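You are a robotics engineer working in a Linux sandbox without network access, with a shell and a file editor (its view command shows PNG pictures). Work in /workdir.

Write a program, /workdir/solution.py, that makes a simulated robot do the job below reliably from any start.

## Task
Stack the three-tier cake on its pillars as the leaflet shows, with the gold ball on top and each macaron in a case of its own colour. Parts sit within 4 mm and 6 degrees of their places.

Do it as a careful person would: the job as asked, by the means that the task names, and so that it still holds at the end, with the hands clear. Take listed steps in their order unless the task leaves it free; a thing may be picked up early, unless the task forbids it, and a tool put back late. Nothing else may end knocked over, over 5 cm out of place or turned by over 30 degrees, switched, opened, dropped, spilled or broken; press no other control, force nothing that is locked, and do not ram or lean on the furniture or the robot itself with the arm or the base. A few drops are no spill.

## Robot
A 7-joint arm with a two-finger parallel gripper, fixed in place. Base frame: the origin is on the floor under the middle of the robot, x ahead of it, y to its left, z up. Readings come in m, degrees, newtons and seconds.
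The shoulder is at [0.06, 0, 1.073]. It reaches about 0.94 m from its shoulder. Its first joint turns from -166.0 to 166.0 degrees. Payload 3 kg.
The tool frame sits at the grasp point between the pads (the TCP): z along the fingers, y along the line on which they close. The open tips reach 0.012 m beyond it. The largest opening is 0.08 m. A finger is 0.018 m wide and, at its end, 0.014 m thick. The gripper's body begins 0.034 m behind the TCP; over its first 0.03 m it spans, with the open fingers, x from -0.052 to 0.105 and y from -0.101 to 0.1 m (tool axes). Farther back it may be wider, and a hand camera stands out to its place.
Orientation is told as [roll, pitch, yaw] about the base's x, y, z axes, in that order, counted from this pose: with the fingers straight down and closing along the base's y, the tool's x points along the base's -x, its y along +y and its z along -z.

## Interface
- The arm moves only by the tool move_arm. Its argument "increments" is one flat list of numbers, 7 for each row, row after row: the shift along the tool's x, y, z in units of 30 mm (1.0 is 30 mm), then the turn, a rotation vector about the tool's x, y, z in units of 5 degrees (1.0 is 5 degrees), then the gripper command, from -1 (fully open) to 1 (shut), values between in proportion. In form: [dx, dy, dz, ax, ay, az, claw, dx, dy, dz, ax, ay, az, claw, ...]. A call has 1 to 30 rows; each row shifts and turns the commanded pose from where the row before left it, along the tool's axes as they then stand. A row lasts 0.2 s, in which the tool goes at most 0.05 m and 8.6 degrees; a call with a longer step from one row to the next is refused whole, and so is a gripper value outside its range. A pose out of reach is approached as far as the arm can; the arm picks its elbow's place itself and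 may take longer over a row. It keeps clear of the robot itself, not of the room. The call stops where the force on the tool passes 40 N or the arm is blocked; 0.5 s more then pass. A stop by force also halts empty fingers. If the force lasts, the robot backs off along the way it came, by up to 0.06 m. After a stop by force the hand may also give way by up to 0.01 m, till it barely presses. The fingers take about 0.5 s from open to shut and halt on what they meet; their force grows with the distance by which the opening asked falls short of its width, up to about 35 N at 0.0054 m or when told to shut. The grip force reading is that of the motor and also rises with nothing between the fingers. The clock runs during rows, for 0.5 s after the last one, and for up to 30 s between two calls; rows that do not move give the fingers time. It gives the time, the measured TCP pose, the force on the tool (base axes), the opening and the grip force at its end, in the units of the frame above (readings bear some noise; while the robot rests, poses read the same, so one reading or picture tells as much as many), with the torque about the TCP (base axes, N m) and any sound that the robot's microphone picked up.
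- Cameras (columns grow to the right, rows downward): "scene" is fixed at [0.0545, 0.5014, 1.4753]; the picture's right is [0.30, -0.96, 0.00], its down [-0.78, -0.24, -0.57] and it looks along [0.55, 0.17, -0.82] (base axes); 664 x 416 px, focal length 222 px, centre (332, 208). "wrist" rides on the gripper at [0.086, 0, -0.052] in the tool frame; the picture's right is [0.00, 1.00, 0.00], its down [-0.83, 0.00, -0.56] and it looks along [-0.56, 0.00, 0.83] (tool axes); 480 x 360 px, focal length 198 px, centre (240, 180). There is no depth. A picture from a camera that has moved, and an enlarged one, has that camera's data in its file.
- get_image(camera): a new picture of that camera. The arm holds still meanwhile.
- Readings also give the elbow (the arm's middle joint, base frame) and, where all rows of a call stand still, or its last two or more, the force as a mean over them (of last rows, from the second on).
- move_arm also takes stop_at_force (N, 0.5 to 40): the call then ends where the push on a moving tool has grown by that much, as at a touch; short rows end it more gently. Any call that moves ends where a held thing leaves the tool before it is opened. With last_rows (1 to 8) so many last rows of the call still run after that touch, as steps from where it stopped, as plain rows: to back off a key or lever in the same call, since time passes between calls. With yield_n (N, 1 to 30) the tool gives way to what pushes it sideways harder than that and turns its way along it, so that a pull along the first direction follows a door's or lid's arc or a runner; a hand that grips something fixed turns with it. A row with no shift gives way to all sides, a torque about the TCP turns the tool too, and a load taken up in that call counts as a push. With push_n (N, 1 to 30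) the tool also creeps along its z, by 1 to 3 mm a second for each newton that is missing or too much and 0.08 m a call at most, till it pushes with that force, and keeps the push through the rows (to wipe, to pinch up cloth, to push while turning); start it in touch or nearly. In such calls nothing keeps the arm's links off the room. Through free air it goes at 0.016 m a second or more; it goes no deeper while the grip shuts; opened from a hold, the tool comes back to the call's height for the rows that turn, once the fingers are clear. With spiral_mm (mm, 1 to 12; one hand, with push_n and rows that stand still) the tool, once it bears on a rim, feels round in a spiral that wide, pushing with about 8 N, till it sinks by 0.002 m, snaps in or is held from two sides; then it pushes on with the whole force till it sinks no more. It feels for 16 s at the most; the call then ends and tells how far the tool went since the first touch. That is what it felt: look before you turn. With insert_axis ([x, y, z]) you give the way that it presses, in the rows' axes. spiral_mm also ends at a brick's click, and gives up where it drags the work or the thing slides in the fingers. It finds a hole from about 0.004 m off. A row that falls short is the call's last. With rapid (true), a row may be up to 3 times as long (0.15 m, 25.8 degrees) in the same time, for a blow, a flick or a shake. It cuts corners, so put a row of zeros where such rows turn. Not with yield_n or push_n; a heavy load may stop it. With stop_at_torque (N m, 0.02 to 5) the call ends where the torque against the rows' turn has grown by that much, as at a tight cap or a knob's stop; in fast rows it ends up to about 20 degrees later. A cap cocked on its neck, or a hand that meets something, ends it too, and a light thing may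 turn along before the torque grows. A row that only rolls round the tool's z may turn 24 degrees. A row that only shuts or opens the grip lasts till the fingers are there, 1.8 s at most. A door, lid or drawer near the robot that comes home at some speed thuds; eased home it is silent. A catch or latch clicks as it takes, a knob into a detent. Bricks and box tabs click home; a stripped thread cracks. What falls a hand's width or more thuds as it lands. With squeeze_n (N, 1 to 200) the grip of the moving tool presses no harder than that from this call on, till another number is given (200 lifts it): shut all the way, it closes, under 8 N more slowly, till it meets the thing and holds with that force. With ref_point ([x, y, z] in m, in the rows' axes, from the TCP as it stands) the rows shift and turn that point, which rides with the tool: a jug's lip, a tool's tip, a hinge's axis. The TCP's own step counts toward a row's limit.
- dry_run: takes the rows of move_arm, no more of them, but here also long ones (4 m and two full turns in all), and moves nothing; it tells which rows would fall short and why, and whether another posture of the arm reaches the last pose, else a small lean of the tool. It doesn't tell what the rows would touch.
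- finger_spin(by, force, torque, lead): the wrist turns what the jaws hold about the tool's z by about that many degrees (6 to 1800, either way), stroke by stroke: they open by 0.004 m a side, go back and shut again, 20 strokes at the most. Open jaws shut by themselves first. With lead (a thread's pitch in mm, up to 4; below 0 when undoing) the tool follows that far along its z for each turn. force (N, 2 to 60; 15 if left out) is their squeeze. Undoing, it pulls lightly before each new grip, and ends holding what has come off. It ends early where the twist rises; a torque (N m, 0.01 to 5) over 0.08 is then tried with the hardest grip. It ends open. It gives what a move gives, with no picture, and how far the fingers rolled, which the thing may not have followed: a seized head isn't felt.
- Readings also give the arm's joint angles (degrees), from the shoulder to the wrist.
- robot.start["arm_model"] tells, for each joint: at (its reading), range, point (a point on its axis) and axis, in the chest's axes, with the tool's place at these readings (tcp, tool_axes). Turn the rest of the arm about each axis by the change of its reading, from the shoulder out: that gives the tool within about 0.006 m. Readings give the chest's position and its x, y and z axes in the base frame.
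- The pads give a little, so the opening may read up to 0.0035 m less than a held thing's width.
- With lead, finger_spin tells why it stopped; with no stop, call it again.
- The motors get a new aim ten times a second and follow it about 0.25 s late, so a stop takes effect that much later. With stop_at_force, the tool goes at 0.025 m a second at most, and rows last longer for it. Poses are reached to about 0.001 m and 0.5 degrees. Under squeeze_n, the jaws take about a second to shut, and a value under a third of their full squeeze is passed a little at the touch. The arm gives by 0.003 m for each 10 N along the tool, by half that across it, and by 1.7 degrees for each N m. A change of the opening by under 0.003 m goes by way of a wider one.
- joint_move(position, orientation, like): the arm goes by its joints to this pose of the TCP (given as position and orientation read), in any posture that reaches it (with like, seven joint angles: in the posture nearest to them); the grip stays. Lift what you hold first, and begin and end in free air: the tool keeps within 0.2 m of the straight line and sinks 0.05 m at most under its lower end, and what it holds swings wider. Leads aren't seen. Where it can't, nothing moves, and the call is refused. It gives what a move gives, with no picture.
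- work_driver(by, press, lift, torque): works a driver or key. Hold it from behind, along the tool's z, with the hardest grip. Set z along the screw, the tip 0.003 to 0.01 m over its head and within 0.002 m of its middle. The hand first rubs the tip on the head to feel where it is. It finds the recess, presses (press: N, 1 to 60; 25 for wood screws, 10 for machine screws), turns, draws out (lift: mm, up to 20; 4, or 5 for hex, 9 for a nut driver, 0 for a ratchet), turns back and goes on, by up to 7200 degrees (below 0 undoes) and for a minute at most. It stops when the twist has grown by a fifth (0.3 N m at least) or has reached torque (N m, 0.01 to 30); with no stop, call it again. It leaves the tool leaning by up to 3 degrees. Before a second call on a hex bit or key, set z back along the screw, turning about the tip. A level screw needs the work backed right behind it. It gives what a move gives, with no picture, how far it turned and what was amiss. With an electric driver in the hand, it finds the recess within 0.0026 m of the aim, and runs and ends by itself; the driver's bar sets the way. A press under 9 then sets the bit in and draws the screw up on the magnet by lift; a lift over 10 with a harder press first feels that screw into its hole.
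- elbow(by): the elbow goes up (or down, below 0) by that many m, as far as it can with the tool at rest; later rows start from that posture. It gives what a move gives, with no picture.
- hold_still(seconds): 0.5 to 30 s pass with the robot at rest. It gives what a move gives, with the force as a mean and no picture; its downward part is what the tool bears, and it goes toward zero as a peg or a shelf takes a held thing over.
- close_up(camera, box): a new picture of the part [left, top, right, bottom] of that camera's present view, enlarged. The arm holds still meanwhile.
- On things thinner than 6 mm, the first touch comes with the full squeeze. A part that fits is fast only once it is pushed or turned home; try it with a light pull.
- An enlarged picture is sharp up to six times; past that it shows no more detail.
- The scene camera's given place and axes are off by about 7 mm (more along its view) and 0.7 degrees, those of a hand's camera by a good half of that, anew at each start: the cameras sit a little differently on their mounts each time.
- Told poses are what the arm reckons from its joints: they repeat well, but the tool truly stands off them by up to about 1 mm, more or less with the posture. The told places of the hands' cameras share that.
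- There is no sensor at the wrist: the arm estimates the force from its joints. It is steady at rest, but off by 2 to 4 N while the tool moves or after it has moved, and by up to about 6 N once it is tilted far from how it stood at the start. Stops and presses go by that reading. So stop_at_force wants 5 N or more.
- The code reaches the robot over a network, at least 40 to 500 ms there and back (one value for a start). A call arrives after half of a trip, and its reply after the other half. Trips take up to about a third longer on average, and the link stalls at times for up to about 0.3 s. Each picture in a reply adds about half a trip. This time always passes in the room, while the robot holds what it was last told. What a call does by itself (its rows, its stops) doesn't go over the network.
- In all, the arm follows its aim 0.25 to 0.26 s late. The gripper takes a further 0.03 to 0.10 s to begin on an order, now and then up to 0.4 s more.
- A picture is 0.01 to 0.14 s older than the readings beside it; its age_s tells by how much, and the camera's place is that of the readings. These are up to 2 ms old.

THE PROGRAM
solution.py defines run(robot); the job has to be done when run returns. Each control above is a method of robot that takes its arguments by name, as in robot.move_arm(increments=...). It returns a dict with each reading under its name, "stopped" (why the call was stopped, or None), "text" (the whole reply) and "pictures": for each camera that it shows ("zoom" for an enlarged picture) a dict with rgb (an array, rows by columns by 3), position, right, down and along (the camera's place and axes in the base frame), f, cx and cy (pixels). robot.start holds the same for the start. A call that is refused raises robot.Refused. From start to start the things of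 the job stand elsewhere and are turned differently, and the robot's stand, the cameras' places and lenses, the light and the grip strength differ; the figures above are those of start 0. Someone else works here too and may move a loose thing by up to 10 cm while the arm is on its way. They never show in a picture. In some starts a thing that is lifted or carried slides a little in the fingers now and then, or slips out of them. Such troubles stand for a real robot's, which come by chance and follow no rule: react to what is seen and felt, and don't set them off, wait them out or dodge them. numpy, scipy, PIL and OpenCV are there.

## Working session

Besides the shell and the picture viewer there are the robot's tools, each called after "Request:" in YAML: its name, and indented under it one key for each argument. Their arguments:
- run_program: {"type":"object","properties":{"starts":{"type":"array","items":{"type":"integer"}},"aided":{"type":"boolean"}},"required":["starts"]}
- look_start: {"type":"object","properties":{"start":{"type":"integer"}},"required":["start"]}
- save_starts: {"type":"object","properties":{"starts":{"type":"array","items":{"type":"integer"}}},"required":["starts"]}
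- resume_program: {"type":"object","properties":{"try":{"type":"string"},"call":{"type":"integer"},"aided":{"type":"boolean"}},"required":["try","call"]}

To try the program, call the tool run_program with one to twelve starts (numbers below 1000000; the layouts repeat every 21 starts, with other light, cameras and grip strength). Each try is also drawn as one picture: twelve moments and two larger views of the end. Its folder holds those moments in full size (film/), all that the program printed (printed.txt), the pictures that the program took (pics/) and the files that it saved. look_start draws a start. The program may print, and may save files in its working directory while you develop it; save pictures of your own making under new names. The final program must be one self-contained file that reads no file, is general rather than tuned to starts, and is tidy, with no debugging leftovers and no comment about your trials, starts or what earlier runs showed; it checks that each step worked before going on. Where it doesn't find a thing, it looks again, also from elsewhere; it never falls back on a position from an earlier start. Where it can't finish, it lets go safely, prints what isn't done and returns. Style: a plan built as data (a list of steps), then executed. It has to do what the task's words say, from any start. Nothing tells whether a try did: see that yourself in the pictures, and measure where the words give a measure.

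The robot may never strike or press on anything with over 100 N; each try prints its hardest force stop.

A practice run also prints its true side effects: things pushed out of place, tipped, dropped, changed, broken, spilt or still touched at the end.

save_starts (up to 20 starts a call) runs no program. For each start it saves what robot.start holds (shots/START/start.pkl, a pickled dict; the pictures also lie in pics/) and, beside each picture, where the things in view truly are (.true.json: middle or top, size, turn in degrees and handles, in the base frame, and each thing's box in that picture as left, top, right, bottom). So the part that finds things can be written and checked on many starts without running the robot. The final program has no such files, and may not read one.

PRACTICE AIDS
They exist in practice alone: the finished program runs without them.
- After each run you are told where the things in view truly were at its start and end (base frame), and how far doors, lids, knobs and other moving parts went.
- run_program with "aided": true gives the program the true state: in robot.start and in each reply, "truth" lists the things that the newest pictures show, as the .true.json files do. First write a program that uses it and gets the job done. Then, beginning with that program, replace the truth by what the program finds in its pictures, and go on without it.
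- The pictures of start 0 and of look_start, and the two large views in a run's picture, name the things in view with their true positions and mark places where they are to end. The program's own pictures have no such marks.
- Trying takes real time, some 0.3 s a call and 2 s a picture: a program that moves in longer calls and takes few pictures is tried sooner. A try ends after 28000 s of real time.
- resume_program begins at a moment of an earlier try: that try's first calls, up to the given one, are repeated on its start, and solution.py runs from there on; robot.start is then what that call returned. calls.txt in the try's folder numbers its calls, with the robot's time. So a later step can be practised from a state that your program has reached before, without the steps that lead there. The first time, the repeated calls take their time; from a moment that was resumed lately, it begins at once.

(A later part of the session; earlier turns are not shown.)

```bash
cd /workdir; cat src/10_head.py src/15_solids.py; cat dev/t_shove.py
```

```text
"""Stacks the three-tier cake in the leaflet's order.

The hand camera is calibrated on the bottom tier's sockets, every part is measured just before it is
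gripped and again in the hand, and every placing is felt home and then checked in a picture.
Lengths are in metres, angles in degrees, and a part's origin is the middle of its underside.
"""
import itertools
from contextlib import suppress
from dataclasses import dataclass, replace
from functools import cached_property

import cv2
import numpy as np
from scipy.ndimage import gaussian_filter1d
from scipy.optimize import least_squares
from scipy.spatial.transform import Rotation

X, Y, Z = np.eye(3)

USUAL_COUNTER_HEIGHT = 0.74
SHOULDER = np.array([0.06, 0.0, 1.073])
FINGER_TIP, FULL_OPENING, CEILING = 0.012, 0.08, 1.13


class Trouble(Exception):
    """An attempt at a step has failed."""


class NoWay(Trouble):
    """The arm can't get to a pose."""


class Lost(Trouble):
    """A part isn't in sight anywhere on the counter."""


class Slipped(Trouble):
    """The held part has left the fingers."""


# ---------------------------------------------------------------------------------------- geometry

def unit(v):
    return v / np.maximum(np.linalg.norm(v, axis=-1, keepdims=True), 1e-12)


def flat(v):
    return np.asarray(v) * [1.0, 1.0, 0.0]


def heading(angle):
    a = np.radians(angle)
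    return np.stack([np.cos(a), np.sin(a), np.zeros_like(a)], axis=-1)


def bearing(v):
    return np.degrees(np.arctan2(v[..., 1], v[..., 0]))


def wrap(angle, period=360.0):
    return (angle + period / 2) % period - period / 2


def turn(axis, angle=1.0):
    return Rotation.from_rotvec(np.radians(angle) * np.asarray(axis, float)).as_matrix()


def turn_vector(R):
    return np.degrees(Rotation.from_matrix(R).as_rotvec())


def angle_between(a, b):
    return float(np.degrees(np.arccos(np.clip(unit(a) @ unit(b), -1.0, 1.0))))


def swing(a, b):
    """The smallest rotation that takes direction a to direction b."""
    return turn(unit(np.cross(a, b)), angle_between(a, b))


def pointing(axis):
    """Axes with z along a direction and y level."""
    return turn(Z, bearing(axis)) @ turn(Y, angle_between(axis, Z))


FINGERS_DOWN = np.diag([-1.0, 1.0, -1.0])


def hand_axes(yaw, pitch=0.0):
    """Fingers down and turned by yaw; a positive pitch raises the camera's side."""
    return turn(Z, yaw) @ FINGERS_DOWN @ turn(Y, pitch)


class Pose:
    def __init__(self, p=(0.0, 0.0, 0.0), R=np.eye(3)):
        self.p, self.R = np.array(p, float), np.array(R, float)

    def __matmul__(self, other):
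        return Pose(self.p + self.R @ other.p, self.R @ other.R)

    def __call__(self, points):
        return np.asarray(points) @ self.R.T + self.p

    @property
    def inverse(self):
        return Pose(-self.R.T @ self.p, self.R.T)

    @property
    def axis(self):
        return self.R[:, 2]

    @property
    def yaw(self):
        return float(bearing(swing(self.axis, Z) @ self.R[:, 0]))

    @property
    def lean(self):
        return angle_between(self.axis, Z)

    @property
    def unspun(self):
        """The same axis, with y level."""
        return Pose(self.p, pointing(self.axis))

    def shifted(self, shift):
        return Pose(self.p + shift, self.R)

    def turned(self, R, pivot):
        return Pose(pivot + R @ (self.p - pivot), R @ self.R)

    def toward(self, other, share):
        return Pose(self.p + share * (other.p - self.p), self.R @ turn(turn_vector(self.R.T @ other.R), share))

    def gap(self, other):
        """Distance and angle to another pose."""
        return float(np.linalg.norm(other.p - self.p)), float(np.linalg.norm(turn_vector(self.R.T @ other.R)))


def upright(p, yaw=0.0):
    return Pose(p, turn(Z, yaw))


def spin(yaw):
    return upright(np.zeros(3), yaw)


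def circle(radius, z=0.0, count=48):
    return radius * heading(np.arange(count) * 360.0 / count) + z * Z


def span(reach, step):
    return np.arange(-np.floor(reach / step), np.floor(reach / step) + 1) * step


def directions(count):
    """Directions spread evenly over the sphere, from straight up to straight down."""
    z = np.linspace(1, -1, count)[:, None]
    return np.sqrt(1 - z ** 2) * heading(137.508 * np.arange(count)) + z * Z


def apart(a, b):
    return float(np.linalg.norm(flat(a - b)))


def cheapest(costs, count):
    """The numbers of the lowest costs that are finite."""
    return [k for k in np.argsort(costs)[:count] if np.isfinite(costs[k])]


CAMERA = Pose([0.086, 0.0, -0.052], np.array([[0, 1, 0], [-0.8274, 0, -0.5616], [-0.5616, 0, 0.8274]]).T)


def camera_at(position, axes):
    """The tool pose that puts the hand camera at a position."""
    return Pose(position - axes @ CAMERA.p, axes)


# ------------------------------------------------------------------------------------------ solids

def signed_distance(beyond):
    return np.sqrt(np.square(np.maximum(beyond, 0)).sum(axis=0)) + np.minimum(np.max(beyond, axis=0), 0)


class Drum:
    """A cylinder round a pose's upright, with rounded edges."""

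    def __init__(self, pose, radius, bottom, top, rounding=0.0):
        self.centre, self.axis, self.rounding = pose((bottom + top) / 2 * Z), pose.axis, rounding
        self.radius, self.half = radius - rounding, (top - bottom) / 2 - rounding
        self.size = np.hypot(radius, (top - bottom) / 2)

    def distance(self, points):
        d = points - self.centre
        along = d @ self.axis
        out = np.sqrt(np.maximum(np.einsum("...k,...k", d, d) - along ** 2, 0))
        return signed_distance(np.array([out - self.radius, np.abs(along) - self.half])) - self.rounding


class Block:
    def __init__(self, pose, low, high):
        self.centre, self.axes = pose(np.add(low, high) / 2), pose.R
        self.half = np.subtract(high, low) / 2
        self.size, self.corners = np.linalg.norm(self.half), pose(list(itertools.product(*zip(low, high))))

    def distance(self, points):
        return signed_distance(np.moveaxis(np.abs((points - self.centre) @ self.axes) - self.half, -1, 0))


def clearance(points, solids, enough=0.06):
    """The least distance from the solids of each set of points (the last two axes), up to enough."""
    sets = points.reshape(-1, *points.shape[-2:])
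    least = np.full(len(sets), enough)
    low, high = sets.min(axis=1), sets.max(axis=1)
    for solid in solids:
        near = np.linalg.norm(solid.centre - np.clip(solid.centre, low, high), axis=1) < solid.size + enough
        if near.any():
            least[near] = np.minimum(least[near], solid.distance(sets[near]).min(axis=1))
    return least.reshape(points.shape[:-2])


def hidden(points, eye, solids, margin=-0.0007):
    """Whether the line of sight to each point comes nearer than the margin to a solid."""
    shares = np.linspace(0.0, 0.95, 40) ** 1.6
    return clearance(points[:, None] + shares[:, None] * (eye - points)[:, None], solids, 0.01) < margin


def box_skin(xs, ys, zs, spacing):
    axes = [np.linspace(lo, hi, max(2, int(np.ceil((hi - lo) / spacing)) + 1)) for lo, hi in (xs, ys, zs)]
    grid = np.array(list(itertools.product(*axes)))
    return grid[((grid == grid.min(axis=0)) | (grid == grid.max(axis=0))).any(axis=1)]


HAND_SKIN = np.vstack([
    box_skin((-0.019, 0.019), (-0.1, 0.1), (-0.046, -0.034), 0.0125),
    box_skin((-0.031, 0.031), (-0.103, 0.103), (-0.12, -0.075), 0.035),
    box_skin((-0.024, 0.024), (-0.102, 0.102), (-0.075, -0.06), 0.03),
    box_skin((-0.053, -0.028), (-0.016, 0.016), (-0.085, -0.044), 0.016),
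    box_skin((0.072, 0.11), (-0.016, 0.016), (-0.083, -0.046), 0.019),
    box_skin((0.03, 0.072), (-0.006, 0.006), (-0.095, -0.07), 0.02),
    box_skin((-0.045, 0.045), (-0.1, 0.1), (-0.17, -0.12), 0.05),
])
FINGER_PROFILE = [(0.012, 0.0, 0.014), (0.003, 0.0, 0.014), (-0.006, 0.0, 0.014),
                  (-0.015, 0.011, 0.021), (-0.024, 0.01, 0.026), (-0.034, 0.01, 0.026)]


def finger_skin(opening):
    return np.array([(x, side * (opening / 2 + y), z) for z, inner, outer in FINGER_PROFILE
                     for y in (inner, outer) for x in (-0.009, 0.0, 0.009) for side in (-1, 1)])


def finger_solids(pose, opening):
    return [Block(pose @ spin(side), (-0.009, opening / 2, -0.034), (0.009, opening / 2 + 0.02, FINGER_TIP))
            for side in (0, 180)]
exec(open('/workdir/dev/off.py').read())
import multiprocessing as mp
np.set_printoptions(precision=0,suppress=True)
RUNS=sorted(glob.glob('runs/030*'))
def setup(c):
    rng=np.random.default_rng(c); d=RUNS[c%len(RUNS)]
    R=Rec(d); sn=[i for i in R.items if i['name']=='survey'][0]['after']; job=mk(R,sn,0); sc=job.scene; cake=sc.cake
    plan=make_plan(sc.cases); shape=[LONG,SHORT,LONG,MACARONS['pink'],BALL][c%5]
    k={LONG:6+rng.integers(4),SHORT:11+rng.integers(4),BALL:16}.get(shape) or [i for i,p in enumerate(plan) if p.shape is shape][rng.integers(2)]
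    for p in plan[:k]:
        sc.forget(sc.parts(p.shape)[0]) if sc.parts(p.shape) else None; sc.built.append(Thing(p.shape,job.seat(p)))
    for t in sc.parts(shape)[:1]: sc.forget(t)
    solids=sc.solids()
    while True:
        p=sc.front([rng.uniform(-.3,.45),rng.uniform(.05,.45),0]); pose=upright(p,rng.uniform(0,360))@shape.resting
        if clearance(pose(shape.skin),solids)<.005 or apart(p,SHOULDER)>.8: continue
        way=heading(rng.uniform(0,360)) if len(shape.core)==1 else np.cross(Z,pose.axis)
        ok=False
        for _ in range(300):
            pose=pose.shifted(.001*way)
            if sc.inland(pose.p)<.03 or apart(pose.p,SHOULDER)>.84: break
            if clearance(pose(shape.skin),solids)<.001: ok=True; break
        if not ok: continue
        if len(shape.core)>1 and rng.random()<.7:
            for _ in range(150):
                n=[q for q in (pose.shifted(.0007*way).turned(turn(Z,a),pose(shape.middle)) for a in (0,1,-1)) if clearance(q(np.outer(np.linspace(0.004,shape.length-.004,30),Z)),solids)>shape.radius+.0003]
                if not n: break
                pose=n[0]
        if clearance(pose(shape.skin),solids)<.003 and sc.inland(pose.p)>.03: break
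    th=Thing(shape,pose); sc.loose.append(th)
    return job,th,plan[k]
def one(c):
    job,th,step=setup(c); sc=job.scene; F=sc.front.inverse; shape=th.shape; solids=sc.solids(th)
    near=min(sc.built+sc.racked+[t for t in sc.loose if t is not th],key=lambda t:clearance(th.pose(shape.skin),t.solids))
    near='leaflet' if clearance(th.pose(shape.skin),sc.fixtures)<.004 else near.shape.name
    out=[f'{c} {shape.name} at {F(th.middle)[:2]*1e3} dir {wrap(bearing(th.pose.axis)+45,180):.0f} by {near}:']
    job.locate=lambda sh:(th,None)
    def pk(t,v,g): out.append('grip')
    def pd(pl): th.pose=pl[0]; out.append('relay')
    def push(t,v,pl,g):
        sh=pl.p-t.pose.p; hand=t.pose@g.pose
        if len(shape.core)>1:
            z=np.clip(g.pose(FINGER_TIP*Z)[2],0,shape.length)
            if abs(z/shape.length-.5)<.15: t.pose=pl; kind='mid'
            else:
                a=t.pose(z*Z); far=t.pose((0 if z>shape.length/2 else shape.length)*Z); ax=unit(far-a); L=np.linalg.norm(far-a); na=a+sh
                lat=sh-(sh@ax)*ax; nf=a+ax*((sh@ax)+np.sqrt(max(L*L-lat@lat,0)))
                t.pose=t.pose.shifted(sh).turned(swing(ax,nf-na),na); kind='end' if abs(unit(sh)@ax)>.8 else 'side'
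        else: t.pose=pl; kind=''
        out.append(f'shove {kind} {sc.front.R.T@sh*1e3} lean {angle_between(hand.axis,-Z):.0f}')
    job.pick_up=pk; job.put_down=pd; job.push=push; t=time.process_time()
    try: job.fetch(step); res='ok '
    except Trouble as e: out.append('TROUBLE '+str(e)); res='BAD'
    return res+' '+' '.join(out)+f' [{time.process_time()-t:.0f}s]'
if __name__=='__main__':
    with mp.Pool(2) as p:
        for r in p.imap_unordered(one,[int(a) for a in sys.argv[1:]]): print(r,flush=True)
```

```bash
cd /workdir; cat src/25_models.py
```

```text
# ------------------------------------------------------------------------------------------ shapes

@dataclass(frozen=True, eq=False)
class Grip:
    """A way to hold a part across a width, with the hand's pose and the offset it comes from in the part's frame.

    The fingers come at one opening and let go at another. A risk marks a grip that is only taken where the others are awkward.
    """
    pose: Pose
    width: float
    opening: float
    release: float
    squeeze: float
    lead_in: tuple = (0.0, 0.0, 0.0)
    risk: float = 0.0

    def moved(self, by):
        return replace(self, pose=by @ self.pose, lead_in=by.R @ self.lead_in)


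def pinch(height, pitch, depth=0.003):
    """The hand in a part's frame, with the pads' middle on the part's axis."""
    axes = hand_axes(0.0, pitch)
    return Pose(height * Z - depth * axes[:, 2], axes)


class Shape:
    """A kind of thing, of which the job has a count.

    Drums (radius, bottom, top, rounding) enclose it. Turns about its axis leave it the same, and so does turning it
    over where it is reversible. A part is seated in one of its grips; its spare grips only serve to move it on the
    counter, where it is let go in one of its tips and then lies as in its resting pose. In the hand it may be off by
    its play, or have slid. Once dropped, it is sought by its colour, width and core, in any of its attitudes, till a
    sure share of its edges is seen; where a plain share shows at the first glance, one view is enough.
    """
    name, count, drums, turns, reversible = "", 1, (), range(0, 360, 15), False
    middle, size, resting, tips, grips, spare_grips = np.zeros(3), 0.0, Pose(), [Pose()], (), ()
    colour, width, core, attitudes, sure, plain = "", 0.0, np.zeros(1), (), 0.85, 0.92
    play, slides = (1, 1, 2, 1, 1.5, 1), (3, 0, 6, 0, 7, 0)
    speed, hover, headroom, tries = 0.18, 0.05, 0.022, 7

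    @cached_property
    def symmetries(self):
        sides = [Pose()] + [Pose(2 * self.middle, turn(Y, 180))] * self.reversible
        return [side @ spin(yaw) for side in sides for yaw in self.turns]

    def variants(self, pose):
        return [pose @ symmetry for symmetry in self.symmetries]

    def centred(self, point, attitude):
        return Pose(point, attitude) @ Pose(-self.middle)

    def lookalikes(self, pose):
        """Other poses that may be taken for this one at first sight."""
        return [self.centred(pose(self.middle), attitude) for attitude in self.attitudes]

    def all_of(self, grips):
        return [grip.moved(symmetry) for grip in grips for symmetry in self.symmetries]

    def backs(self, pose, way):
        """Where a finger may meet the part to push it one way, and the directions that it faces there."""
        return [(pose(self.middle) - self.width / 2 * way, way)]

    def sliding_grips(self, start, place, outward):
        """The shut fingers behind the part, upright or leaning."""
        grips, backs = [], self.backs(start, unit(place.p - start.p))
        for (point, facing), side, pitch in itertools.product(backs, range(0, 360, 90), (0, -12, -24, 15, 30, 45, 60)):
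            axes = hand_axes(bearing(facing) + side, pitch)
            tips = finger_skin(0.0)[:24] @ axes.T
            centre = flat(tips.mean(axis=0))
            front = centre + ((tips - centre) @ facing).max() * facing + (tips[:, 2].min() + 0.005) * Z
            grips.append(Grip(Pose(point - front, axes), 0.0, 0.0, 0.0, 0, -0.004 * facing).moved(start.inverse))
        return [grip for grip in grips if clearance(grip.pose.shifted(grip.lead_in)(finger_skin(0.0)), self.solids(Pose())) > 0.002]

    def solids(self, pose):
        return [Drum(pose, *drum) for drum in self.drums]

    @cached_property
    def skin(self):
        return np.vstack([circle(radius - (rounding if z in (bottom, top) else 0), z, 24 if radius > 0.03 else 8)
                          for radius, bottom, top, rounding in self.drums
                          for z in np.linspace(bottom, top, 3 + int((top - bottom) / 0.02))])

    @cached_property
    def flesh(self):
        """Points well inside the first drum."""
        radius, bottom, top, _ = self.drums[0]
        inset = min(0.4 * radius, 0.006)
        return np.vstack([circle(share * (radius - inset), z, 8) for share in (0.4, 0.85)
                          for z in np.linspace(bottom + 1.3 * inset, top - 1.3 * inset, 7)])


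class Macaron(Shape):
    RADIUS, HEIGHT = 0.0207, 0.024
    SHELL = [(0.012, 0.012), (0.0165, 0.0108), (0.0202, 0.0075), (RADIUS, 0.0049), (0.0201, 0.0032)]
    BODY = revolved([(radius, 0.012 + side * z) for radius, z in SHELL for side in (-1, 1)])
    drums, middle, size, width = [(RADIUS, 0.0, HEIGHT, 0.007)], HEIGHT / 2 * Z, 0.024, 2 * RADIUS
    count, reversible, sure, headroom, play = 2, True, 0.92, 0.04, (2, 1, 2, 1.5, 3, 1.5)
    attitudes = [pointing(axis) for axis in directions(90)[:45]]

    def __init__(self, colour):
        self.name, self.colour = f"{colour} macaron", colour
        self.grips = [Grip(pinch(0.0075 + 0.0127 * np.cos(np.radians(45 - abs(pitch))), pitch), self.width, 0.058, 0.051, 12)
                      for pitch in range(-50, 51, 10)]
        self.spare_grips = self.grips + [Grip(pinch(self.HEIGHT / 2 + lift, pitch, 0.006), self.width, 0.05, 0.049, 12, risk=1.0)
                                         for pitch in range(-90, 91, 15) for lift in (0.0, 0.005)]
        self.spare_grips += [self.rolled_grip(pitch, roll).moved(spin(yaw))
                             for pitch in range(-35, 36, 5) for roll in (-12, 12) for yaw in (0, 5, 10)]
        self.tips = [Pose(), self.centred(0.02 * Z, turn(Y, 35))]

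    def rolled_grip(self, pitch, roll):
        """The hand leaning over one finger, which just clears the counter."""
        axes = hand_axes(0.0, pitch) @ turn(X, roll)
        pose = Pose(self.middle - 0.009 * axes[:, 2], axes)
        return Grip(pose.shifted((0.001 - pose(finger_skin(0.05))[:, 2].min()) * Z), self.width, 0.05, 0.049, 12, risk=3.0)

    def edges(self, view, pose):
        outline, eye = outline_edge(view, pose, self.BODY, "colour"), pose.inverse(view.pose.p) - self.middle
        radius, z = self.SHELL[-1]
        filling = circle_edge(view, pose, self.middle + np.sign(eye[2]) * z * Z, radius, "colour")
        facing = np.sum(unit(flat(filling.points)) * unit(eye + self.middle - filling.points), axis=1) > 0.45
        return [outline.where(np.abs(outline.points[:, 2] - self.middle[2]) > 0.0045),
                filling.where(facing & (view.pixel_size(pose.p) < 0.0005))]


class Pillar(Shape):
    count, reversible, sure, plain = 4, True, 0.8, 0.8
    play, slides = (0.15, 1, 2, 1, 1.5, 1), (0, 0, 14, 0, 7, 0)

    def __init__(self, name, radius, length, colour):
        self.name, self.radius, self.length, self.colour = name, radius, length, colour
        self.drums, self.middle, self.size = [(radius, 0.0, length, 0.003)], length / 2 * Z, length / 2
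        self.width, self.core = 2 * radius, np.linspace(-1, 1, 9) * (length / 2 - radius)
        self.body = revolved([(radius - 0.002, 0.0), (radius, 0.003), (radius, length - 0.003), (radius - 0.002, length)])
        self.resting = Pose(radius * Z, turn(Y, 90)) @ Pose(-self.middle)
        self.grips = [self.grip(pinch(length - 0.019 + abs(pitch) * 1e-4, pitch)) for pitch in (0, -15, 15, -25, 25, -35, -45)]
        self.grips += [self.shallow_grip(length - 0.022, pitch) for pitch in (-45, 65)]
        self.spare_grips = [self.shallow_grip(share * length, pitch) for share in (0.1, 0.25, 0.5, 0.75, 0.9)
                            for pitch in (-90, -75, -60, -45, 75, 65, 55)]

    def lookalikes(self, pose):
        return [pose @ Pose(shift * Z) for shift in span(0.04, 0.004)]

    def backs(self, pose, way):
        """A lying pillar is pushed at its end, with the finger set off from any wall beside it, or on its side."""
        along = np.sign(pose.axis @ way) * pose.axis
        across = unit(np.cross(Z, along))
        if way @ along > 0.85:
            return [(pose(self.middle) - self.length / 2 * along + aside * across, unit(flat(along))) for aside in span(0.01, 0.0045)]
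        across *= np.sign(way @ across)
        return [(pose(share * self.length * Z) - self.radius * across, across) for share in (0.5, 0.2, 0.8) if way @ across > 0.85]

    def grip(self, pose, risk=0.0):
        return Grip(pose, 2 * self.radius, 2 * self.radius + 0.013, 2 * self.radius + 0.01, 25, risk=risk)

    def shallow_grip(self, height, pitch):
        """A grip that keeps the fingers' corners off the counter on which the pillar lies."""
        along, across, _ = np.abs(heading(pitch))
        return self.grip(pinch(height, pitch, FINGER_TIP + (0.0013 + 0.009 * along - self.radius) / across), 1.5)

    def edges(self, view, pose):
        ends = [circle_edge(view, pose, z * Z, self.radius - 0.002, "colour", 1, 32) for z, side in ((0.0, -1), (self.length, 1))
                if side * unit(view.pose.p - pose(z * Z)) @ pose.axis > 0.4]
        return [outline_edge(view, pose, self.body, "colour", 120)] + ends


class Ball(Shape):
    RADIUS, CENTRE, STICK = 0.016, 0.056, 0.003
    name, colour, middle, size, width = "gold ball", "gold", CENTRE * Z, 0.06, 2 * RADIUS
    drums = [(RADIUS, CENTRE - RADIUS, CENTRE + RADIUS, RADIUS), (STICK, 0.0, CENTRE, 0.002)]
    STICK_BODY = revolved([(0.0015, 0.0), (STICK - 0.0001, 0.004), (STICK - 0.0001, CENTRE - RADIUS + 0.004)])
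    play, slides, tries = (2, 1, 3, 3, 3, 3), (3, 0, 6, 0, 18, 0), 3
    resting = Pose(RADIUS * Z, turn(Y, 76.0)) @ Pose(-CENTRE * Z)
    attitudes = [turn(Z, yaw) @ turn(Y, tilt) for tilt in (0, 55, 76, 100, 130, 180) for yaw in range(0, 360, 10 if tilt % 180 else 360)]

    def __init__(self):
        """The hand camera can tell how the stick slants only in a grip that is nearly in line with it."""
        self.grips = [self.grip(pinch(self.CENTRE, pitch, 0.005), 2.0 * (pitch < -35)) for pitch in range(0, -41, -5)]
        self.spare_grips = []
        for yaw, pitch in itertools.product(range(0, 360, 10), (-26, -13, 0, 13, 26, 35, 44)):
            for depth, risk in ((0.005, 0.0), (0.008, 2.0)):
                pose = self.resting.inverse @ spin(yaw) @ pinch(self.RADIUS, pitch, depth)
                if clearance(np.outer(np.linspace(0.0, 0.04, 21), Z), finger_solids(pose, 2 * self.RADIUS)) > self.STICK + 0.0005:
                    self.spare_grips.append(self.grip(pose, risk))
                    break

    def grip(self, pose, risk=0.0):
        return Grip(pose, 2 * self.RADIUS, 0.043, 0.041, 20, risk=risk)

    def edges(self, view, pose):
        eye, radius = pose.inverse(view.pose.p) - self.middle, self.RADIUS - 0.0003
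        share = radius / np.linalg.norm(eye)
        rim = self.middle + radius * circle(np.sqrt(1 - share ** 2), share, 60) @ swing(Z, eye).T
        stick = outline_edge(view, pose, self.STICK_BODY, "light", 450)
        return [outline_edge(view, pose, rim, "colour", 60), stick.where((stick.points[:, 2] < 0.001) | (np.arange(450) % 9 == 0))]


class Tier(Shape):
    """A cake with gold-ringed sockets in its top."""
    turns, attitudes, sure, plain = range(0, 360, 90), [turn(Z, yaw) for yaw in range(0, 90, 5)], 0.7, 0.7

    def __init__(self, name, radius, height, socket_circle, ring, socket_depth):
        self.name, self.radius, self.height, self.ring, self.socket_depth = name, radius, height, ring, socket_depth
        self.sockets = circle(socket_circle, height, 4 if socket_circle else 1)
        self.socket_floors = [Pose(socket - socket_depth * Z) for socket in self.sockets]
        self.middle, self.drums = height / 2 * Z, [(socket_circle + 0.02, height - 0.001, height, 0.0)]

    def socket_edges(self, view, pose):
        if unit(view.pose.p - pose(self.height * Z)) @ pose.axis < 0.3:
            return []
        return [circle_edge(view, pose, centre, radius, "warm", falls, 32)
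                for centre in self.sockets for radius, falls in zip(self.ring, (-1, 1))]

    edges = socket_edges


class BottomTier(Tier):
    BOARD, BOARD_TOP = 0.148, 0.012
    CASE_CIRCLE, CASE_RADIUS, CASE_DEPTH = 0.1173, 0.025, 0.006

    def __init__(self, *measures):
        super().__init__(*measures)
        self.size = self.BOARD
        self.drums = [(self.BOARD, 0.0, self.BOARD_TOP, 0.0), (self.radius, 0.0, self.height, 0.003)]

    def edges(self, view, pose):
        board = revolved([(self.BOARD, 0.0), (self.BOARD, self.BOARD_TOP)], 180)
        return self.socket_edges(view, pose) + [outline_edge(view, pose, board, "gold", 160)]


class UpperTier(Tier):
    """A cake on a plate that has a rim of sixteen flats, and four cups for feet.

    Only the plate is touched. It is carried with a finger under it that reaches in to a tuck from its axis, or as near
    to that as the feet allow. For that it is first slid to the counter's edge, and may be turned by one of its twists.
    """
    RIM_BOTTOM, RIM_TOP, RIM_WALL, FLAT, CUP_DEPTH = 0.016, 0.0299, 0.003, 22.5, 0.016
    speed, hover, twists = 0.12, 0.055, (0.0,)
    play, slides = (2, 1, 2, 3, 3, 1.5), (3, 1, 3, 5, 5, 1.5)

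    def __init__(self, *measures, colour, rim, foot, foot_circle, tuck):
        super().__init__(*measures)
        self.colour, self.width = colour, 2 * self.radius
        self.rim, self.size, self.foot, self.feet, self.tuck = rim, rim + 0.005, foot, circle(foot_circle, 0.0, 4), tuck
        self.drums = [(foot_circle + foot, 0.0, self.RIM_BOTTOM, 0.0), (rim, self.RIM_BOTTOM, self.RIM_TOP, 0.0),
                      (self.radius, self.RIM_BOTTOM, self.height, 0.005)]
        self.cake = revolved([(self.radius, self.RIM_TOP)] + [
            (self.radius - inset, self.height - drop) for inset, drop in ((0, 0.005), (0.0015, 0.0015), (0.005, 0))], 90)
        self.grips = [self.level_grip(direction, side) for direction in range(0, 90, 15) for side in (0, 180)]

    def level_grip(self, direction, side):
        """The hand level, one finger under the plate and one on its rim."""
        axes = turn(Z, direction - 90) @ turn(X, -90) @ hand_axes(side)
        for short in np.arange(0.0, 0.006, 0.0005):
            pose = Pose((self.tuck + short + FINGER_TIP) * heading(direction) + (self.RIM_BOTTOM + self.RIM_TOP) / 2 * Z, axes)
            if clearance(self.feet + 0.01 * Z, finger_solids(pose, self.RIM_TOP - self.RIM_BOTTOM)) > self.foot + 0.0028:
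                break
        return Grip(pose, self.RIM_TOP - self.RIM_BOTTOM, 0.023, 0.022, 200, 0.03 * heading(direction), 500 * short)

    def cake_edge(self, view, pose):
        outline = outline_edge(view, pose, self.cake, "colour", 160)
        return outline.where(outline.points[:, 2] > self.RIM_TOP + 0.003)

    def edges(self, view, pose):
        wall = circle_edge(view, pose, self.RIM_BOTTOM * Z, self.rim, "colour", 1, 120)
        facing = np.sum(unit(flat(wall.points)) * unit(pose.inverse(view.pose.p) - wall.points), axis=1) > 0.25
        return self.socket_edges(view, pose) + [wall.where(facing), self.cake_edge(view, pose)] + [
            circle_edge(view, pose, self.RIM_TOP * Z, radius, "light", falls, 120)
            for radius, falls in ((self.rim, 1), (self.rim - self.RIM_WALL, -1))]


class DrawnTier(UpperTier):
    """An upper tier that is heavy enough to stay level while it is drawn along by its rim."""
    LEAN, BITE, twists = 20.0, 0.0095, span(75, 7.5)

    @cached_property
    def spare_grips(self):
        return [self.rim_grip(side).moved(spin(direction - 90)) for direction in np.arange(self.FLAT / 2, 360, self.FLAT) for side in (0, 180)]

    def rim_grip(self, side):
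        """The hand astride the rim, leaning outward so that the inner finger clears the cake."""
        axes, slope = turn(X, -self.LEAN) @ hand_axes(side), np.radians(self.LEAN)
        width, along = (self.RIM_WALL + self.BITE * np.sin(slope)) / np.cos(slope), axes[:, 2]
        inner_edge = np.array([0.0, self.rim - self.RIM_WALL, self.RIM_TOP])
        pose = Pose(inner_edge + (width / 2 + 0.0008) * np.cross(X, along) + (self.BITE - FINGER_TIP) * along, axes)
        return Grip(pose, width, width + 0.004, width + 0.004, 14, (0.0, 0.016 * np.tan(slope) - 0.003, 0.016))

    def sliding_grips(self, start, place, outward):
        """The rim grips on the leading side; on a short way that is the side toward the counter's edge."""
        way = place.p - start.p + 0.03 * outward
        askew = [max(angle_between(flat(end.R @ grip.pose.p), way) for end in (start, place)) for grip in self.spare_grips]
        return [replace(grip, risk=np.square(angle / 40)) for grip, angle in zip(self.spare_grips, askew) if angle < 60]


class PushedTier(UpperTier):
    """A light upper tier, which would tip in a rim grip and is pushed instead."""
    SPREAD, TOUCH_HEIGHT = 0.05, 0.0215
    STANCES = ((0, 0, 0.0), (0, -15, 0.0), (0, 8, 0.5), (180, 10, 0.5), (180, 25, 0.5), (180, 35, 0.5))

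    def sliding_grips(self, start, place, outward):
        """The open fingers behind the rim, with the corners of their tips against it; a roll lifts one end of the hand."""
        way, grips = unit(flat(start.inverse(place.p))), []
        touch = self.TOUCH_HEIGHT * Z - np.sqrt(self.rim ** 2 - (self.SPREAD / 2) ** 2) * way
        for (side, pitch, risk), roll in itertools.product(self.STANCES, (0, -9, 9)):
            axes = turn(way, roll) @ hand_axes(bearing(way) + side, pitch)
            corner = axes @ [0.009 if side else -0.009, 0.0, FINGER_TIP]
            grips.append(Grip(Pose(touch - corner, axes), self.SPREAD, self.SPREAD, self.SPREAD, 0, -0.008 * way, risk + abs(roll) / 6))
        return grips


class Feet(Shape):
    """The cups under an upper tier's plate."""

    def __init__(self, tier):
        self.tier, self.middle = tier, tier.middle
        self.foot = revolved([(tier.foot, 0.0), (tier.foot, tier.RIM_BOTTOM + 0.001)], 36)

    def solids(self, pose):
        return self.tier.solids(pose)[1:] + [Drum(pose @ Pose(foot), self.tier.foot, 0.0, 0.02) for foot in self.tier.feet]

    def edges(self, view, pose):
        return [outline_edge(view, pose, self.foot + foot, "colour", 60) for foot in self.tier.feet]


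class Profile(Feet):
    """An upper tier as it is seen from the side."""

    def edges(self, view, pose):
        tier = self.tier
        plate = revolved([(tier.rim, tier.RIM_BOTTOM), (tier.rim, tier.RIM_TOP)], 90)
        return super().edges(view, pose) + [outline_edge(view, pose, plate, "colour", 160), tier.cake_edge(view, pose)]


class Rack(Shape):
    """The wooden block that holds the pillars, long ones in one row and short ones in the other."""
    LOW, HIGH, FLOOR = (-0.112, -0.046, 0.0), (0.112, 0.046, 0.031), 0.006
    COLUMNS, ROW = (-0.046, 0.0, 0.046, 0.092), 0.027
    name, middle, size = "rack", 0.03 * Z, 0.13

    def solids(self, pose):
        return [Block(pose, self.LOW, self.HIGH)]

    def edges(self, view, pose):
        return [outline_edge(view, pose, self.solids(Pose())[0].corners, "wood", 160)]

    def stock(self):
        return [(shape, Pose([x, side * self.ROW, self.FLOOR])) for shape, side in ((LONG, -1), (SHORT, 1)) for x in self.COLUMNS]


class Leaflet(Shape):
    """A leaning sheet: x runs along its foot and y up its face."""
    WIDTH, HEIGHT = 0.42, 0.33

    def solids(self, pose):
        return [Block(pose, (-self.WIDTH / 2, 0.0, -0.12), (self.WIDTH / 2, self.HEIGHT, 0.0))]

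    def edges(self, view, pose):
        sheet = np.array([(x * self.WIDTH / 2, y, 0.0) for x in (-1, 1) for y in (0.008, 0.2)])
        edge = outline_edge(view, pose, sheet, "light", 200)
        return [edge.where(np.abs(edge.points[:, 0]) > self.WIDTH / 2 - 1e-6)]


class Brink(Shape):
    """A stretch of the counter's edge: x runs along it and y inward."""

    def __init__(self, first, last):
        self.points = np.outer(np.linspace(first, last, 160), X)

    def edges(self, view, pose):
        along = unit(view.project(pose(self.points + 1e-3 * X)) - view.project(pose(self.points)))
        return [Edge(view, self.points, along[:, ::-1] * [-1, 1], "faint")]


MACARONS = {colour: Macaron(colour) for colour in ("pink", "teal", "yellow")}
LONG, SHORT = Pillar("long pillar", 0.008, 0.110, "white"), Pillar("short pillar", 0.007, 0.092, "yellow")
BOTTOM, SOCKETS = (kind("bottom tier", 0.09, 0.072, 0.0467, (0.0094, 0.0116), 0.060) for kind in (BottomTier, Tier))
MIDDLE = DrawnTier("middle tier", 0.06, 0.068, 0.034, (0.0084, 0.0106), 0.048,
                   colour="white", rim=0.082, foot=0.0125, foot_circle=0.0467, tuck=0.0635)
TOP = PushedTier("top tier", 0.037, 0.060, 0.0, (0.0044, 0.0066), 0.040,
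                 colour="blue", rim=0.058, foot=0.0115, foot_circle=0.034, tuck=0.044)
BALL, RACK, LEAFLET = Ball(), Rack(), Leaflet()


@dataclass(eq=False)
class Thing:
    shape: Shape
    pose: Pose

    @property
    def middle(self):
        return self.pose(self.shape.middle)

    @property
    def solids(self):
        return self.shape.solids(self.pose)

    @property
    def may_stand_in_hole(self):
        return self.shape in (LONG, SHORT, BALL) and self.pose.lean < 25

    @property
    def way_out(self):
        """The direction in which it is lifted."""
        return self.pose.axis if self.may_stand_in_hole else Z


def solids_of(things):
    return [solid for thing in things for solid in thing.solids]
```

```bash
cd /workdir; cat dev/trailer.py dev/build.sh dev/x_drop.py; cat dev/x_carry.py | head -60; ls runs | tail -30; sed -n 330,350p runs/030_start84/calls.txt | cut -c1-200
```

```text
# ======== dev logging ========
import time as _time, traceback as _tb, pickle as _pk
_LOG=open('log.txt','w'); _S={'truth':{}, 'n':0,'t':0}
np.set_printoptions(precision=1,suppress=True,linewidth=200)
_REC={'truth':[],'items':[]}
_vi=View.__init__
def _vinit(self,*a,**k): _vi(self,*a,**k); self.n=len(_REC['truth'])-1
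View.__init__=_vinit
def _p(p): return (p.p.copy(),p.R.copy())
def _snap(h):
    sc=h.scene; g=lambda G:[(t.shape.name,_p(t.pose)) for t in G]
    return dict(counter=sc.counter,cases=sc.cases,fixtures=[(type(f).__name__,dict(f.__dict__)) for f in sc.fixtures],built=g(sc.built),racked=g(sc.racked),loose=g(sc.loose),held=g([h.held]) if h.held else None,aim=_p(h.arm.aim),pose=_p(h.arm.pose),opening=h.arm.opening,white=h.lens.white,mount=_p(h.lens.mount),front=sc.front and _p(sc.front),side=sc.side and _p(sc.side),n=_S['n'],pic=len(_REC['truth'])-1)
def _ser(x):
    if isinstance(x,View): return ('view',x.n,x.opening)
    if isinstance(x,Pose): return ('pose',_p(x))
    if isinstance(x,Thing): return ('thing',x.shape.name,_p(x.pose))
    if isinstance(x,Shape): return ('shape',x.name)
    if isinstance(x,Grip): return ('grip',_p(x.pose))
    if isinstance(x,(Drum,Block)): return ('solid',)
    if isinstance(x,Step): return ('step',x.label)
    if isinstance(x,(list,tuple)): return [_ser(y) for y in x[:12]]
    return x
def _log(*a): print(f"[{_S['n']} p{len(_REC['truth'])-1}]",*a,file=_LOG,flush=True)
def _f(p): return f"{p.p*1e3} yaw {p.yaw:.1f} lean {p.lean:.1f}"
def _h(p): return f"{p.p*1e3} r {apart(p.p,SHOULDER):.2f} q {Postures([p]).angles[0].round()[[0,4,5,6]]} lean {angle_between(p.axis,-Z):.0f}"
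def _err(shape,pose):
    nm=shape.name.replace('gold ','chocolate '); c=pose(.036*Z) if shape is BALL else pose(shape.middle)
    T=[t for t in _S.get('now',[]) if t['name']==nm]
    if not T: return 'no truth'
    t=min(T,key=lambda t:np.linalg.norm(np.array(t['centre'])-c))
    return f"err {(c-t['centre'])*1e3} tilt {pose.lean:.1f}/{t['tilt']}"+(f" dyaw {wrap(pose.yaw-t['yaw']-45,90):.1f}" if isinstance(shape,Tier) else '')
class _Spy:
    def __init__(s,r): s._r=r; s.start=r.start; s.Refused=r.Refused
    def __getattr__(s,k):
        f=getattr(s._r,k)
        def g(**kw):
            if _S['n']>1300 or len(_REC['truth'])>300: raise RuntimeError('dev cap')
            r=f(**kw); _S['n']+=1; _S['t']=r.get('time_s',_S['t'])
            if r.get('pictures'): _S['now']=r.get('truth',[]); _REC['truth'].append(_S['now'])
            if r.get('stopped'): _log('   stopped:',str(r['stopped'])[:110],r.get('ft_force'))
            snd=[l for l in r.get('text','').split('\n') if 'sound' in l.lower() or 'heard' in l.lower()]
            if snd and k!='dry_run': _log('   ',snd)
            if k=='dry_run' and 'would fall short' in r: _log('   dry:',r['text'][:200].replace('\n',' | '))
            _S['last']=r; _S['g']=r.get('grip_force',_S.get('g'))
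            return r
        return g
def _wrap(cls,name,after):
    f=getattr(cls,name)
    def g(self,*a,**k):
        t=_time.process_time()
        h=getattr(self,'hand',self); item=dict(name=name,args=_ser(a),before=_snap(h))
        try: r=f(self,*a,**k)
        except Trouble as e:
            _log(name,'TROUBLE',type(e).__name__,e); item['trouble']=str(e); _REC['items'].append(item); raise
        if name!='travel': item.update(result=_ser(r),after=_snap(h),args_after=_ser(a)); _REC['items'].append(item)
        m=after(self,r,*a,**k)
        if m: _log(name,m,f'({_time.process_time()-t:.1f})')
        return r
    setattr(cls,name,g)
_fit=Gauge.fit
def _gfit(self,*a,**k):
    r=_fit(self,*a,**k); _S.setdefault('sup',[]).append(round(r[1],2)); return r
Gauge.fit=_gfit
_wrap(Job,'survey',lambda s,r:f"cake {_f(s.scene.cake)} at {s.scene.front.inverse(s.scene.cake.p)*1e3} mount {s.hand.lens.mount.p*1e3} loose {sorted(t.shape.name[:4] for t in s.scene.loose)} racked {len(s.scene.racked)} fixtures {len(s.scene.fixtures)}")
_wrap(Job,'remeasure',lambda s,r,t,*a,**k:f"{t.shape.name} {r} {_S['sup'][-2:]} {_err(t.shape,t.pose)}")
_wrap(Job,'find_feet',lambda s,r,t:f"{_S['sup'][-2:]} {_err(t.shape,t.pose)}")
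_wrap(Job,'choose_grips',lambda s,r,t,*a:f"{len(r)} {_h(t.pose@r[0].pose) if r else ''}")
_wrap(Job,'reach_for',lambda s,r,t,*a:f"{_S['sup'][-1]}" if isinstance(t.shape,Tier) else None)
_wrap(Job,'measure_held',lambda s,r:f"{_S['sup'][-2:]} open {s.arm.opening*1e3:.1f} g{_S.get('g')} in hand {s.hand.held.middle*1e3} axis {np.degrees(np.arcsin(s.hand.held.pose.axis[:2]))} {_err(s.hand.held.shape,s.hand.load.pose)}")
_wrap(Job,'track',lambda s,r,b:f"{_S['sup'][-1]} moved {(r.p-b.pose.p)*1e3} {r.yaw-b.pose.yaw:.1f}")
_wrap(Job,'lower',lambda s,r,t,d:f"{r} off {(s.hand.load.pose.p-t.p)*1e3} hand {_h(s.arm.pose)}")
_wrap(Job,'inspect',lambda s,r,st:f"{_S['sup'][-1]} off seat {(s.seat(st).inverse(s.scene.built[-1].middle)-st.shape.middle)*1e3} {_err(st.shape,s.scene.built[-1].pose)}")
_wrap(Job,'examine',lambda s,r,t:f"{t.shape.name} {bool(r)} {max(_S['sup'][-5:])} at {s.scene.front.inverse(t.middle)*1e3} {_err(t.shape,t.pose)}")
_fs=find_stick
def find_stick(views,pose,solids):
    r=_fs(views,pose,solids); _log('stick',r is not pose,f'{r.lean:.0f}',[round(angle_between(v.pose.p-pose(BALL.middle),Z)) for v in views]); return r
_st=Scene.strays
def _strays(s,shape,views,point):
    r=_st(s,shape,views,point); _log('strays',shape.name,'near',s.front.inverse(point)*1e3,[s.front.inverse(t.middle)*1e3 for t in r],'truth',[(s.front.inverse(t['centre'])*1e3,t['tilt']) for t in _S.get('now',[]) if t['name']==shape.name.replace('gold ','chocolate ')]); return r
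Scene.strays=_strays
_wrap(Job,'slides_to_edge',lambda s,r,t,*a:f"{len(r)} from {s.scene.front.inverse(t.pose.p)*1e3} yaw {t.pose.yaw:.0f} to "+(f"{s.scene.front.inverse(r[0][0].p)*1e3} yaw {r[0][0].yaw:.0f} grip {bearing(t.pose.R@r[0][1].pose.p)+45:.0f}" if r else 'None'))
_wrap(Job,'slide',lambda s,r,t,v,p,g:f"{t.shape.name} to {s.scene.front.inverse(p.p)*1e3} {_h(p@g.pose)} real q {s.arm.joints}")
_sw=Hand.swing_to
def _swing(s,goal):
    q=s.arm.joints; r=_sw(s,goal)
    if not r or abs(q[4]-s.arm.joints[4])>60 or q[5]<10: _log('swing',r,q.round(),'->',s.arm.joints.round(),'z',round(s.arm.aim.p[2],2))
    return r
Hand.swing_to=_swing
_wrap(Job,'put_down',lambda s,r,p:f"{s.scene.loose[-1].shape.name} {s.scene.front.inverse(s.scene.loose[-1].middle)*1e3}")
_wrap(Job,'grasp',lambda s,r,t,*a:f"{_h(s.arm.pose)} real q {_S['last'].get('joint angles')} open {s.arm.opening*1e3:.1f}" if isinstance(t.shape,Tier) or t.shape is BALL else None)
_wrap(Hand,'travel',lambda *a,**k:None)
_wrap(Job,'locate',lambda *a,**k:None)
_wrap(Job,'let_go',lambda s,r:' '.join(f"{t['centre']} t{t['tilt']}" for t in _S['last'].get('truth',[]) if t['name']==r.shape.name.replace('gold ','chocolate ') and np.linalg.norm(t['centre']-r.middle)<.03))
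_do=Job.do
def _jdo(self,step):
    _log('==',step.label,self.failures)
    try: return _do(self,step)
    except Exception as e: _log('TROUBLE',type(e).__name__,e,'' if isinstance(e,Trouble) else _tb.format_exc()); raise
Job.do=_jdo
_run=run
def run(robot):
    t=_time.time()
    try: _run(_Spy(robot))
    except Exception: print(_tb.format_exc()[-900:]); _log(_tb.format_exc())
    _REC['start']={k:v for k,v in robot.start.items() if k!='pictures'}; _pk.dump(_REC,open('rec.pkl','wb'))
    _log('end real',round(_time.time()-t),'cpu',round(_time.process_time()))
#!/bin/bash
# build.sh [extra dev files...]
cd /workdir; cat src/*.py "$@" > solution.py; python3 -m py_compile solution.py && wc -l solution.py

# ======== dev: drop experiment ========
def _dropping(job, share):
    arm=job.arm; follow=arm.follow
    def f(path,speed=0.18,rest=0,**o):
        poses=arm.paced(path,speed); k=max(1,int(share*len(poses))); poses+=[poses[-1]]*3
        for a in range(0,k,25):
            ch=poses[a:min(a+25,k)]; rows=arm.rows(ch); arm.aim=ch[-1]
            if a+25>=k:
                arm.claw=float(np.clip(1-2*(arm.opening+.005)/FULL_OPENING,-1,1)); ch=poses[k:k+3]; rows+=arm.rows(ch); arm.aim=ch[-1]
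            arm.read(job.robot.move_arm(increments=rows))
        arm.follow=follow
        raise Slipped('dev drop')
    arm.follow=f
def _run(robot):
    job=Job(robot); plan=make_plan(job.survey()); sc=job.scene
    rng=np.random.default_rng(int(abs(sc.cake.p[0])*1e5)); seen=[]
    order=[plan[0],plan[1],plan[2],*plan[6:10],*plan[11:15],plan[16],plan[15]]
    for step in order:
        shape=step.shape; _log('==',step.label)
        try:
            seat=sc.cake@step.seat if step.base is BOTTOM else sc.cake@Pose((.11 if step.base is MIDDLE else .2)*Z)@step.seat
            thing,view=job.locate(shape)
            grips=job.choose_grips(thing,shape.grips,[seat]) or job.choose_grips(thing,shape.spare_grips,[thing.pose])
            job.pick_up(thing,view,grips)
            share=rng.uniform(.1,1) if rng.random()<.6 else rng.uniform(.1,.35)
            _dropping(job,share); job.hover_over([seat],step.depth+shape.headroom)
        except Slipped as e:
            at=job.hand.load.middle; job.recover(e)
        except Trouble as e:
            job.arm.__dict__.pop('follow',None); job.recover(e)
            if job.hand.held: return
            continue
        nm=shape.name.replace('gold ','chocolate '); rec=dict(name='drop',shape=shape.name,at=at,pick=_p(thing.pose),seat=_p(seat),wide=[],near=[],zoom=[],before=_snap(job.hand),earlier=list(seen)); found=[]
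        def scan():
            known=[t.middle for t in sc.parts(shape)]+[c for n,c in seen if n==nm]
            found.extend(t for t in _S['now'] if t['name']==nm and all(np.linalg.norm(t['centre']-k)>.015 for k in known))
        try:
            for off in (0,-.15,.15):
                rec['wide'].append(job.view_from_above(at+off*np.cross(Z,heading(azimuth(at))),.42).n); scan()
                for box in ([0,0,240,180],[240,0,480,180],[0,180,240,360],[240,180,480,360]):
                    if not found: robot.close_up(camera='wrist',box=box); scan()
            if found:
                t=rec['true']=found[-1]; c=np.array(t['centre']); seen.append((nm,c))
                dummy=Thing(MACARONS['pink'],Pose(c-.012*Z)); last=None
                for slant in (18.,35.):
                    job.hand.look_at(dummy,.16+shape.size,slant,last); v=job.hand.picture(); last=v.pose.p; rec['near'].append(v.n)
                    rec['zoom'].append(job.hand.close_up(*[Thing(dummy.shape,dummy.pose.shifted(s)) for s in circle(shape.size*.8,0,6)]).n)
                if t['tilt']<20 or t['tilt']>160: sc.fixtures.append(Drum(Pose(c),.02,-.055,.055))
        except Trouble as e: _log('look',e)
        _REC['items'].append(rec)
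        C=upright(sc.cake.p,-45).inverse
        _log('DROP',shape.name,f'share {share:.2f} at',C(at)*1e3,'->',(C(found[-1]['centre'])*1e3,found[-1]['tilt']) if found else None)
def _run(robot):
    job=Job(robot); job.attempt('survey',job.survey); sc=job.scene; plan=make_plan(sc.cases); job.ATTEMPTS=4
    far=[t for t in sc.loose if isinstance(t.shape,Macaron) and apart(t.middle,SHOULDER)>.8 and sc.inland(t.middle)>.4]
    def carry(step):
        _log('==',step.label,job.failures)
        if not job.hand.held: job.fetch(step)
        _log('inland',sc.front.inverse(job.hand.load.middle)*1e3)
        job.hover_over([job.seat(step)],step.depth+step.shape.headroom); job.set_aside()
    if far:
        t=far[0]; sc.built+=[x for x in sc.parts(t.shape) if x is not t]; sc.loose=[x for x in sc.loose if x not in sc.built]
        step=[p for p in plan if p.shape is t.shape][0]; job.attempt(step.label,job.do,step)
    else:
        job.attempt(plan[0].label,job.do,plan[0])
    mid,top,ball=plan[10],plan[15],plan[16]
    top=replace(top,base=BOTTOM,seat=mid.seat@top.seat); ball=replace(ball,base=BOTTOM,seat=top.seat@ball.seat)
    if sc.cake.p[1]>.45:
        for _ in range(2): job.attempt('ball',carry,ball)
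    else:
        for s in (mid,top): job.attempt(s.label,carry,s)
_wrap(Hand,'come_inland',lambda s,r:f"{s.scene.front.inverse(s.load.middle)*1e3} q {s.arm.joints}")
026_start71
027_start10
027_start11
027_start12
027_start13
027_start14
027_start15
027_start16
027_start17
027_start18
027_start19
028_start33
028_start34
028_start36
028_start39
028_start40
029_start33
029_start36
030_start100
030_start101
030_start102
030_start103
030_start20
030_start84
030_start89
030_start93
030_start94
030_start96
030_start97
030_start99
330 518.3 s move_arm
331 521.6 s move_arm
332 523.0 s move_arm
333 524.5 s move_arm
334 526.3 s move_arm
335 528.5 s move_arm
336 528.8 s close_up
337 529.6 s dry_run
338 531.7 s move_arm
339 532.9 s move_arm
340 535.2 s move_arm
341 536.6 s move_arm
342 536.9 s dry_run
343 541.3 s move_arm
344 541.6 s get_image
345 543.5 s dry_run
346 546.5 s move_arm
347 548.1 s joint_move
348 548.4 s get_image
349 550.4 s dry_run
350 552.8 s move_arm
```

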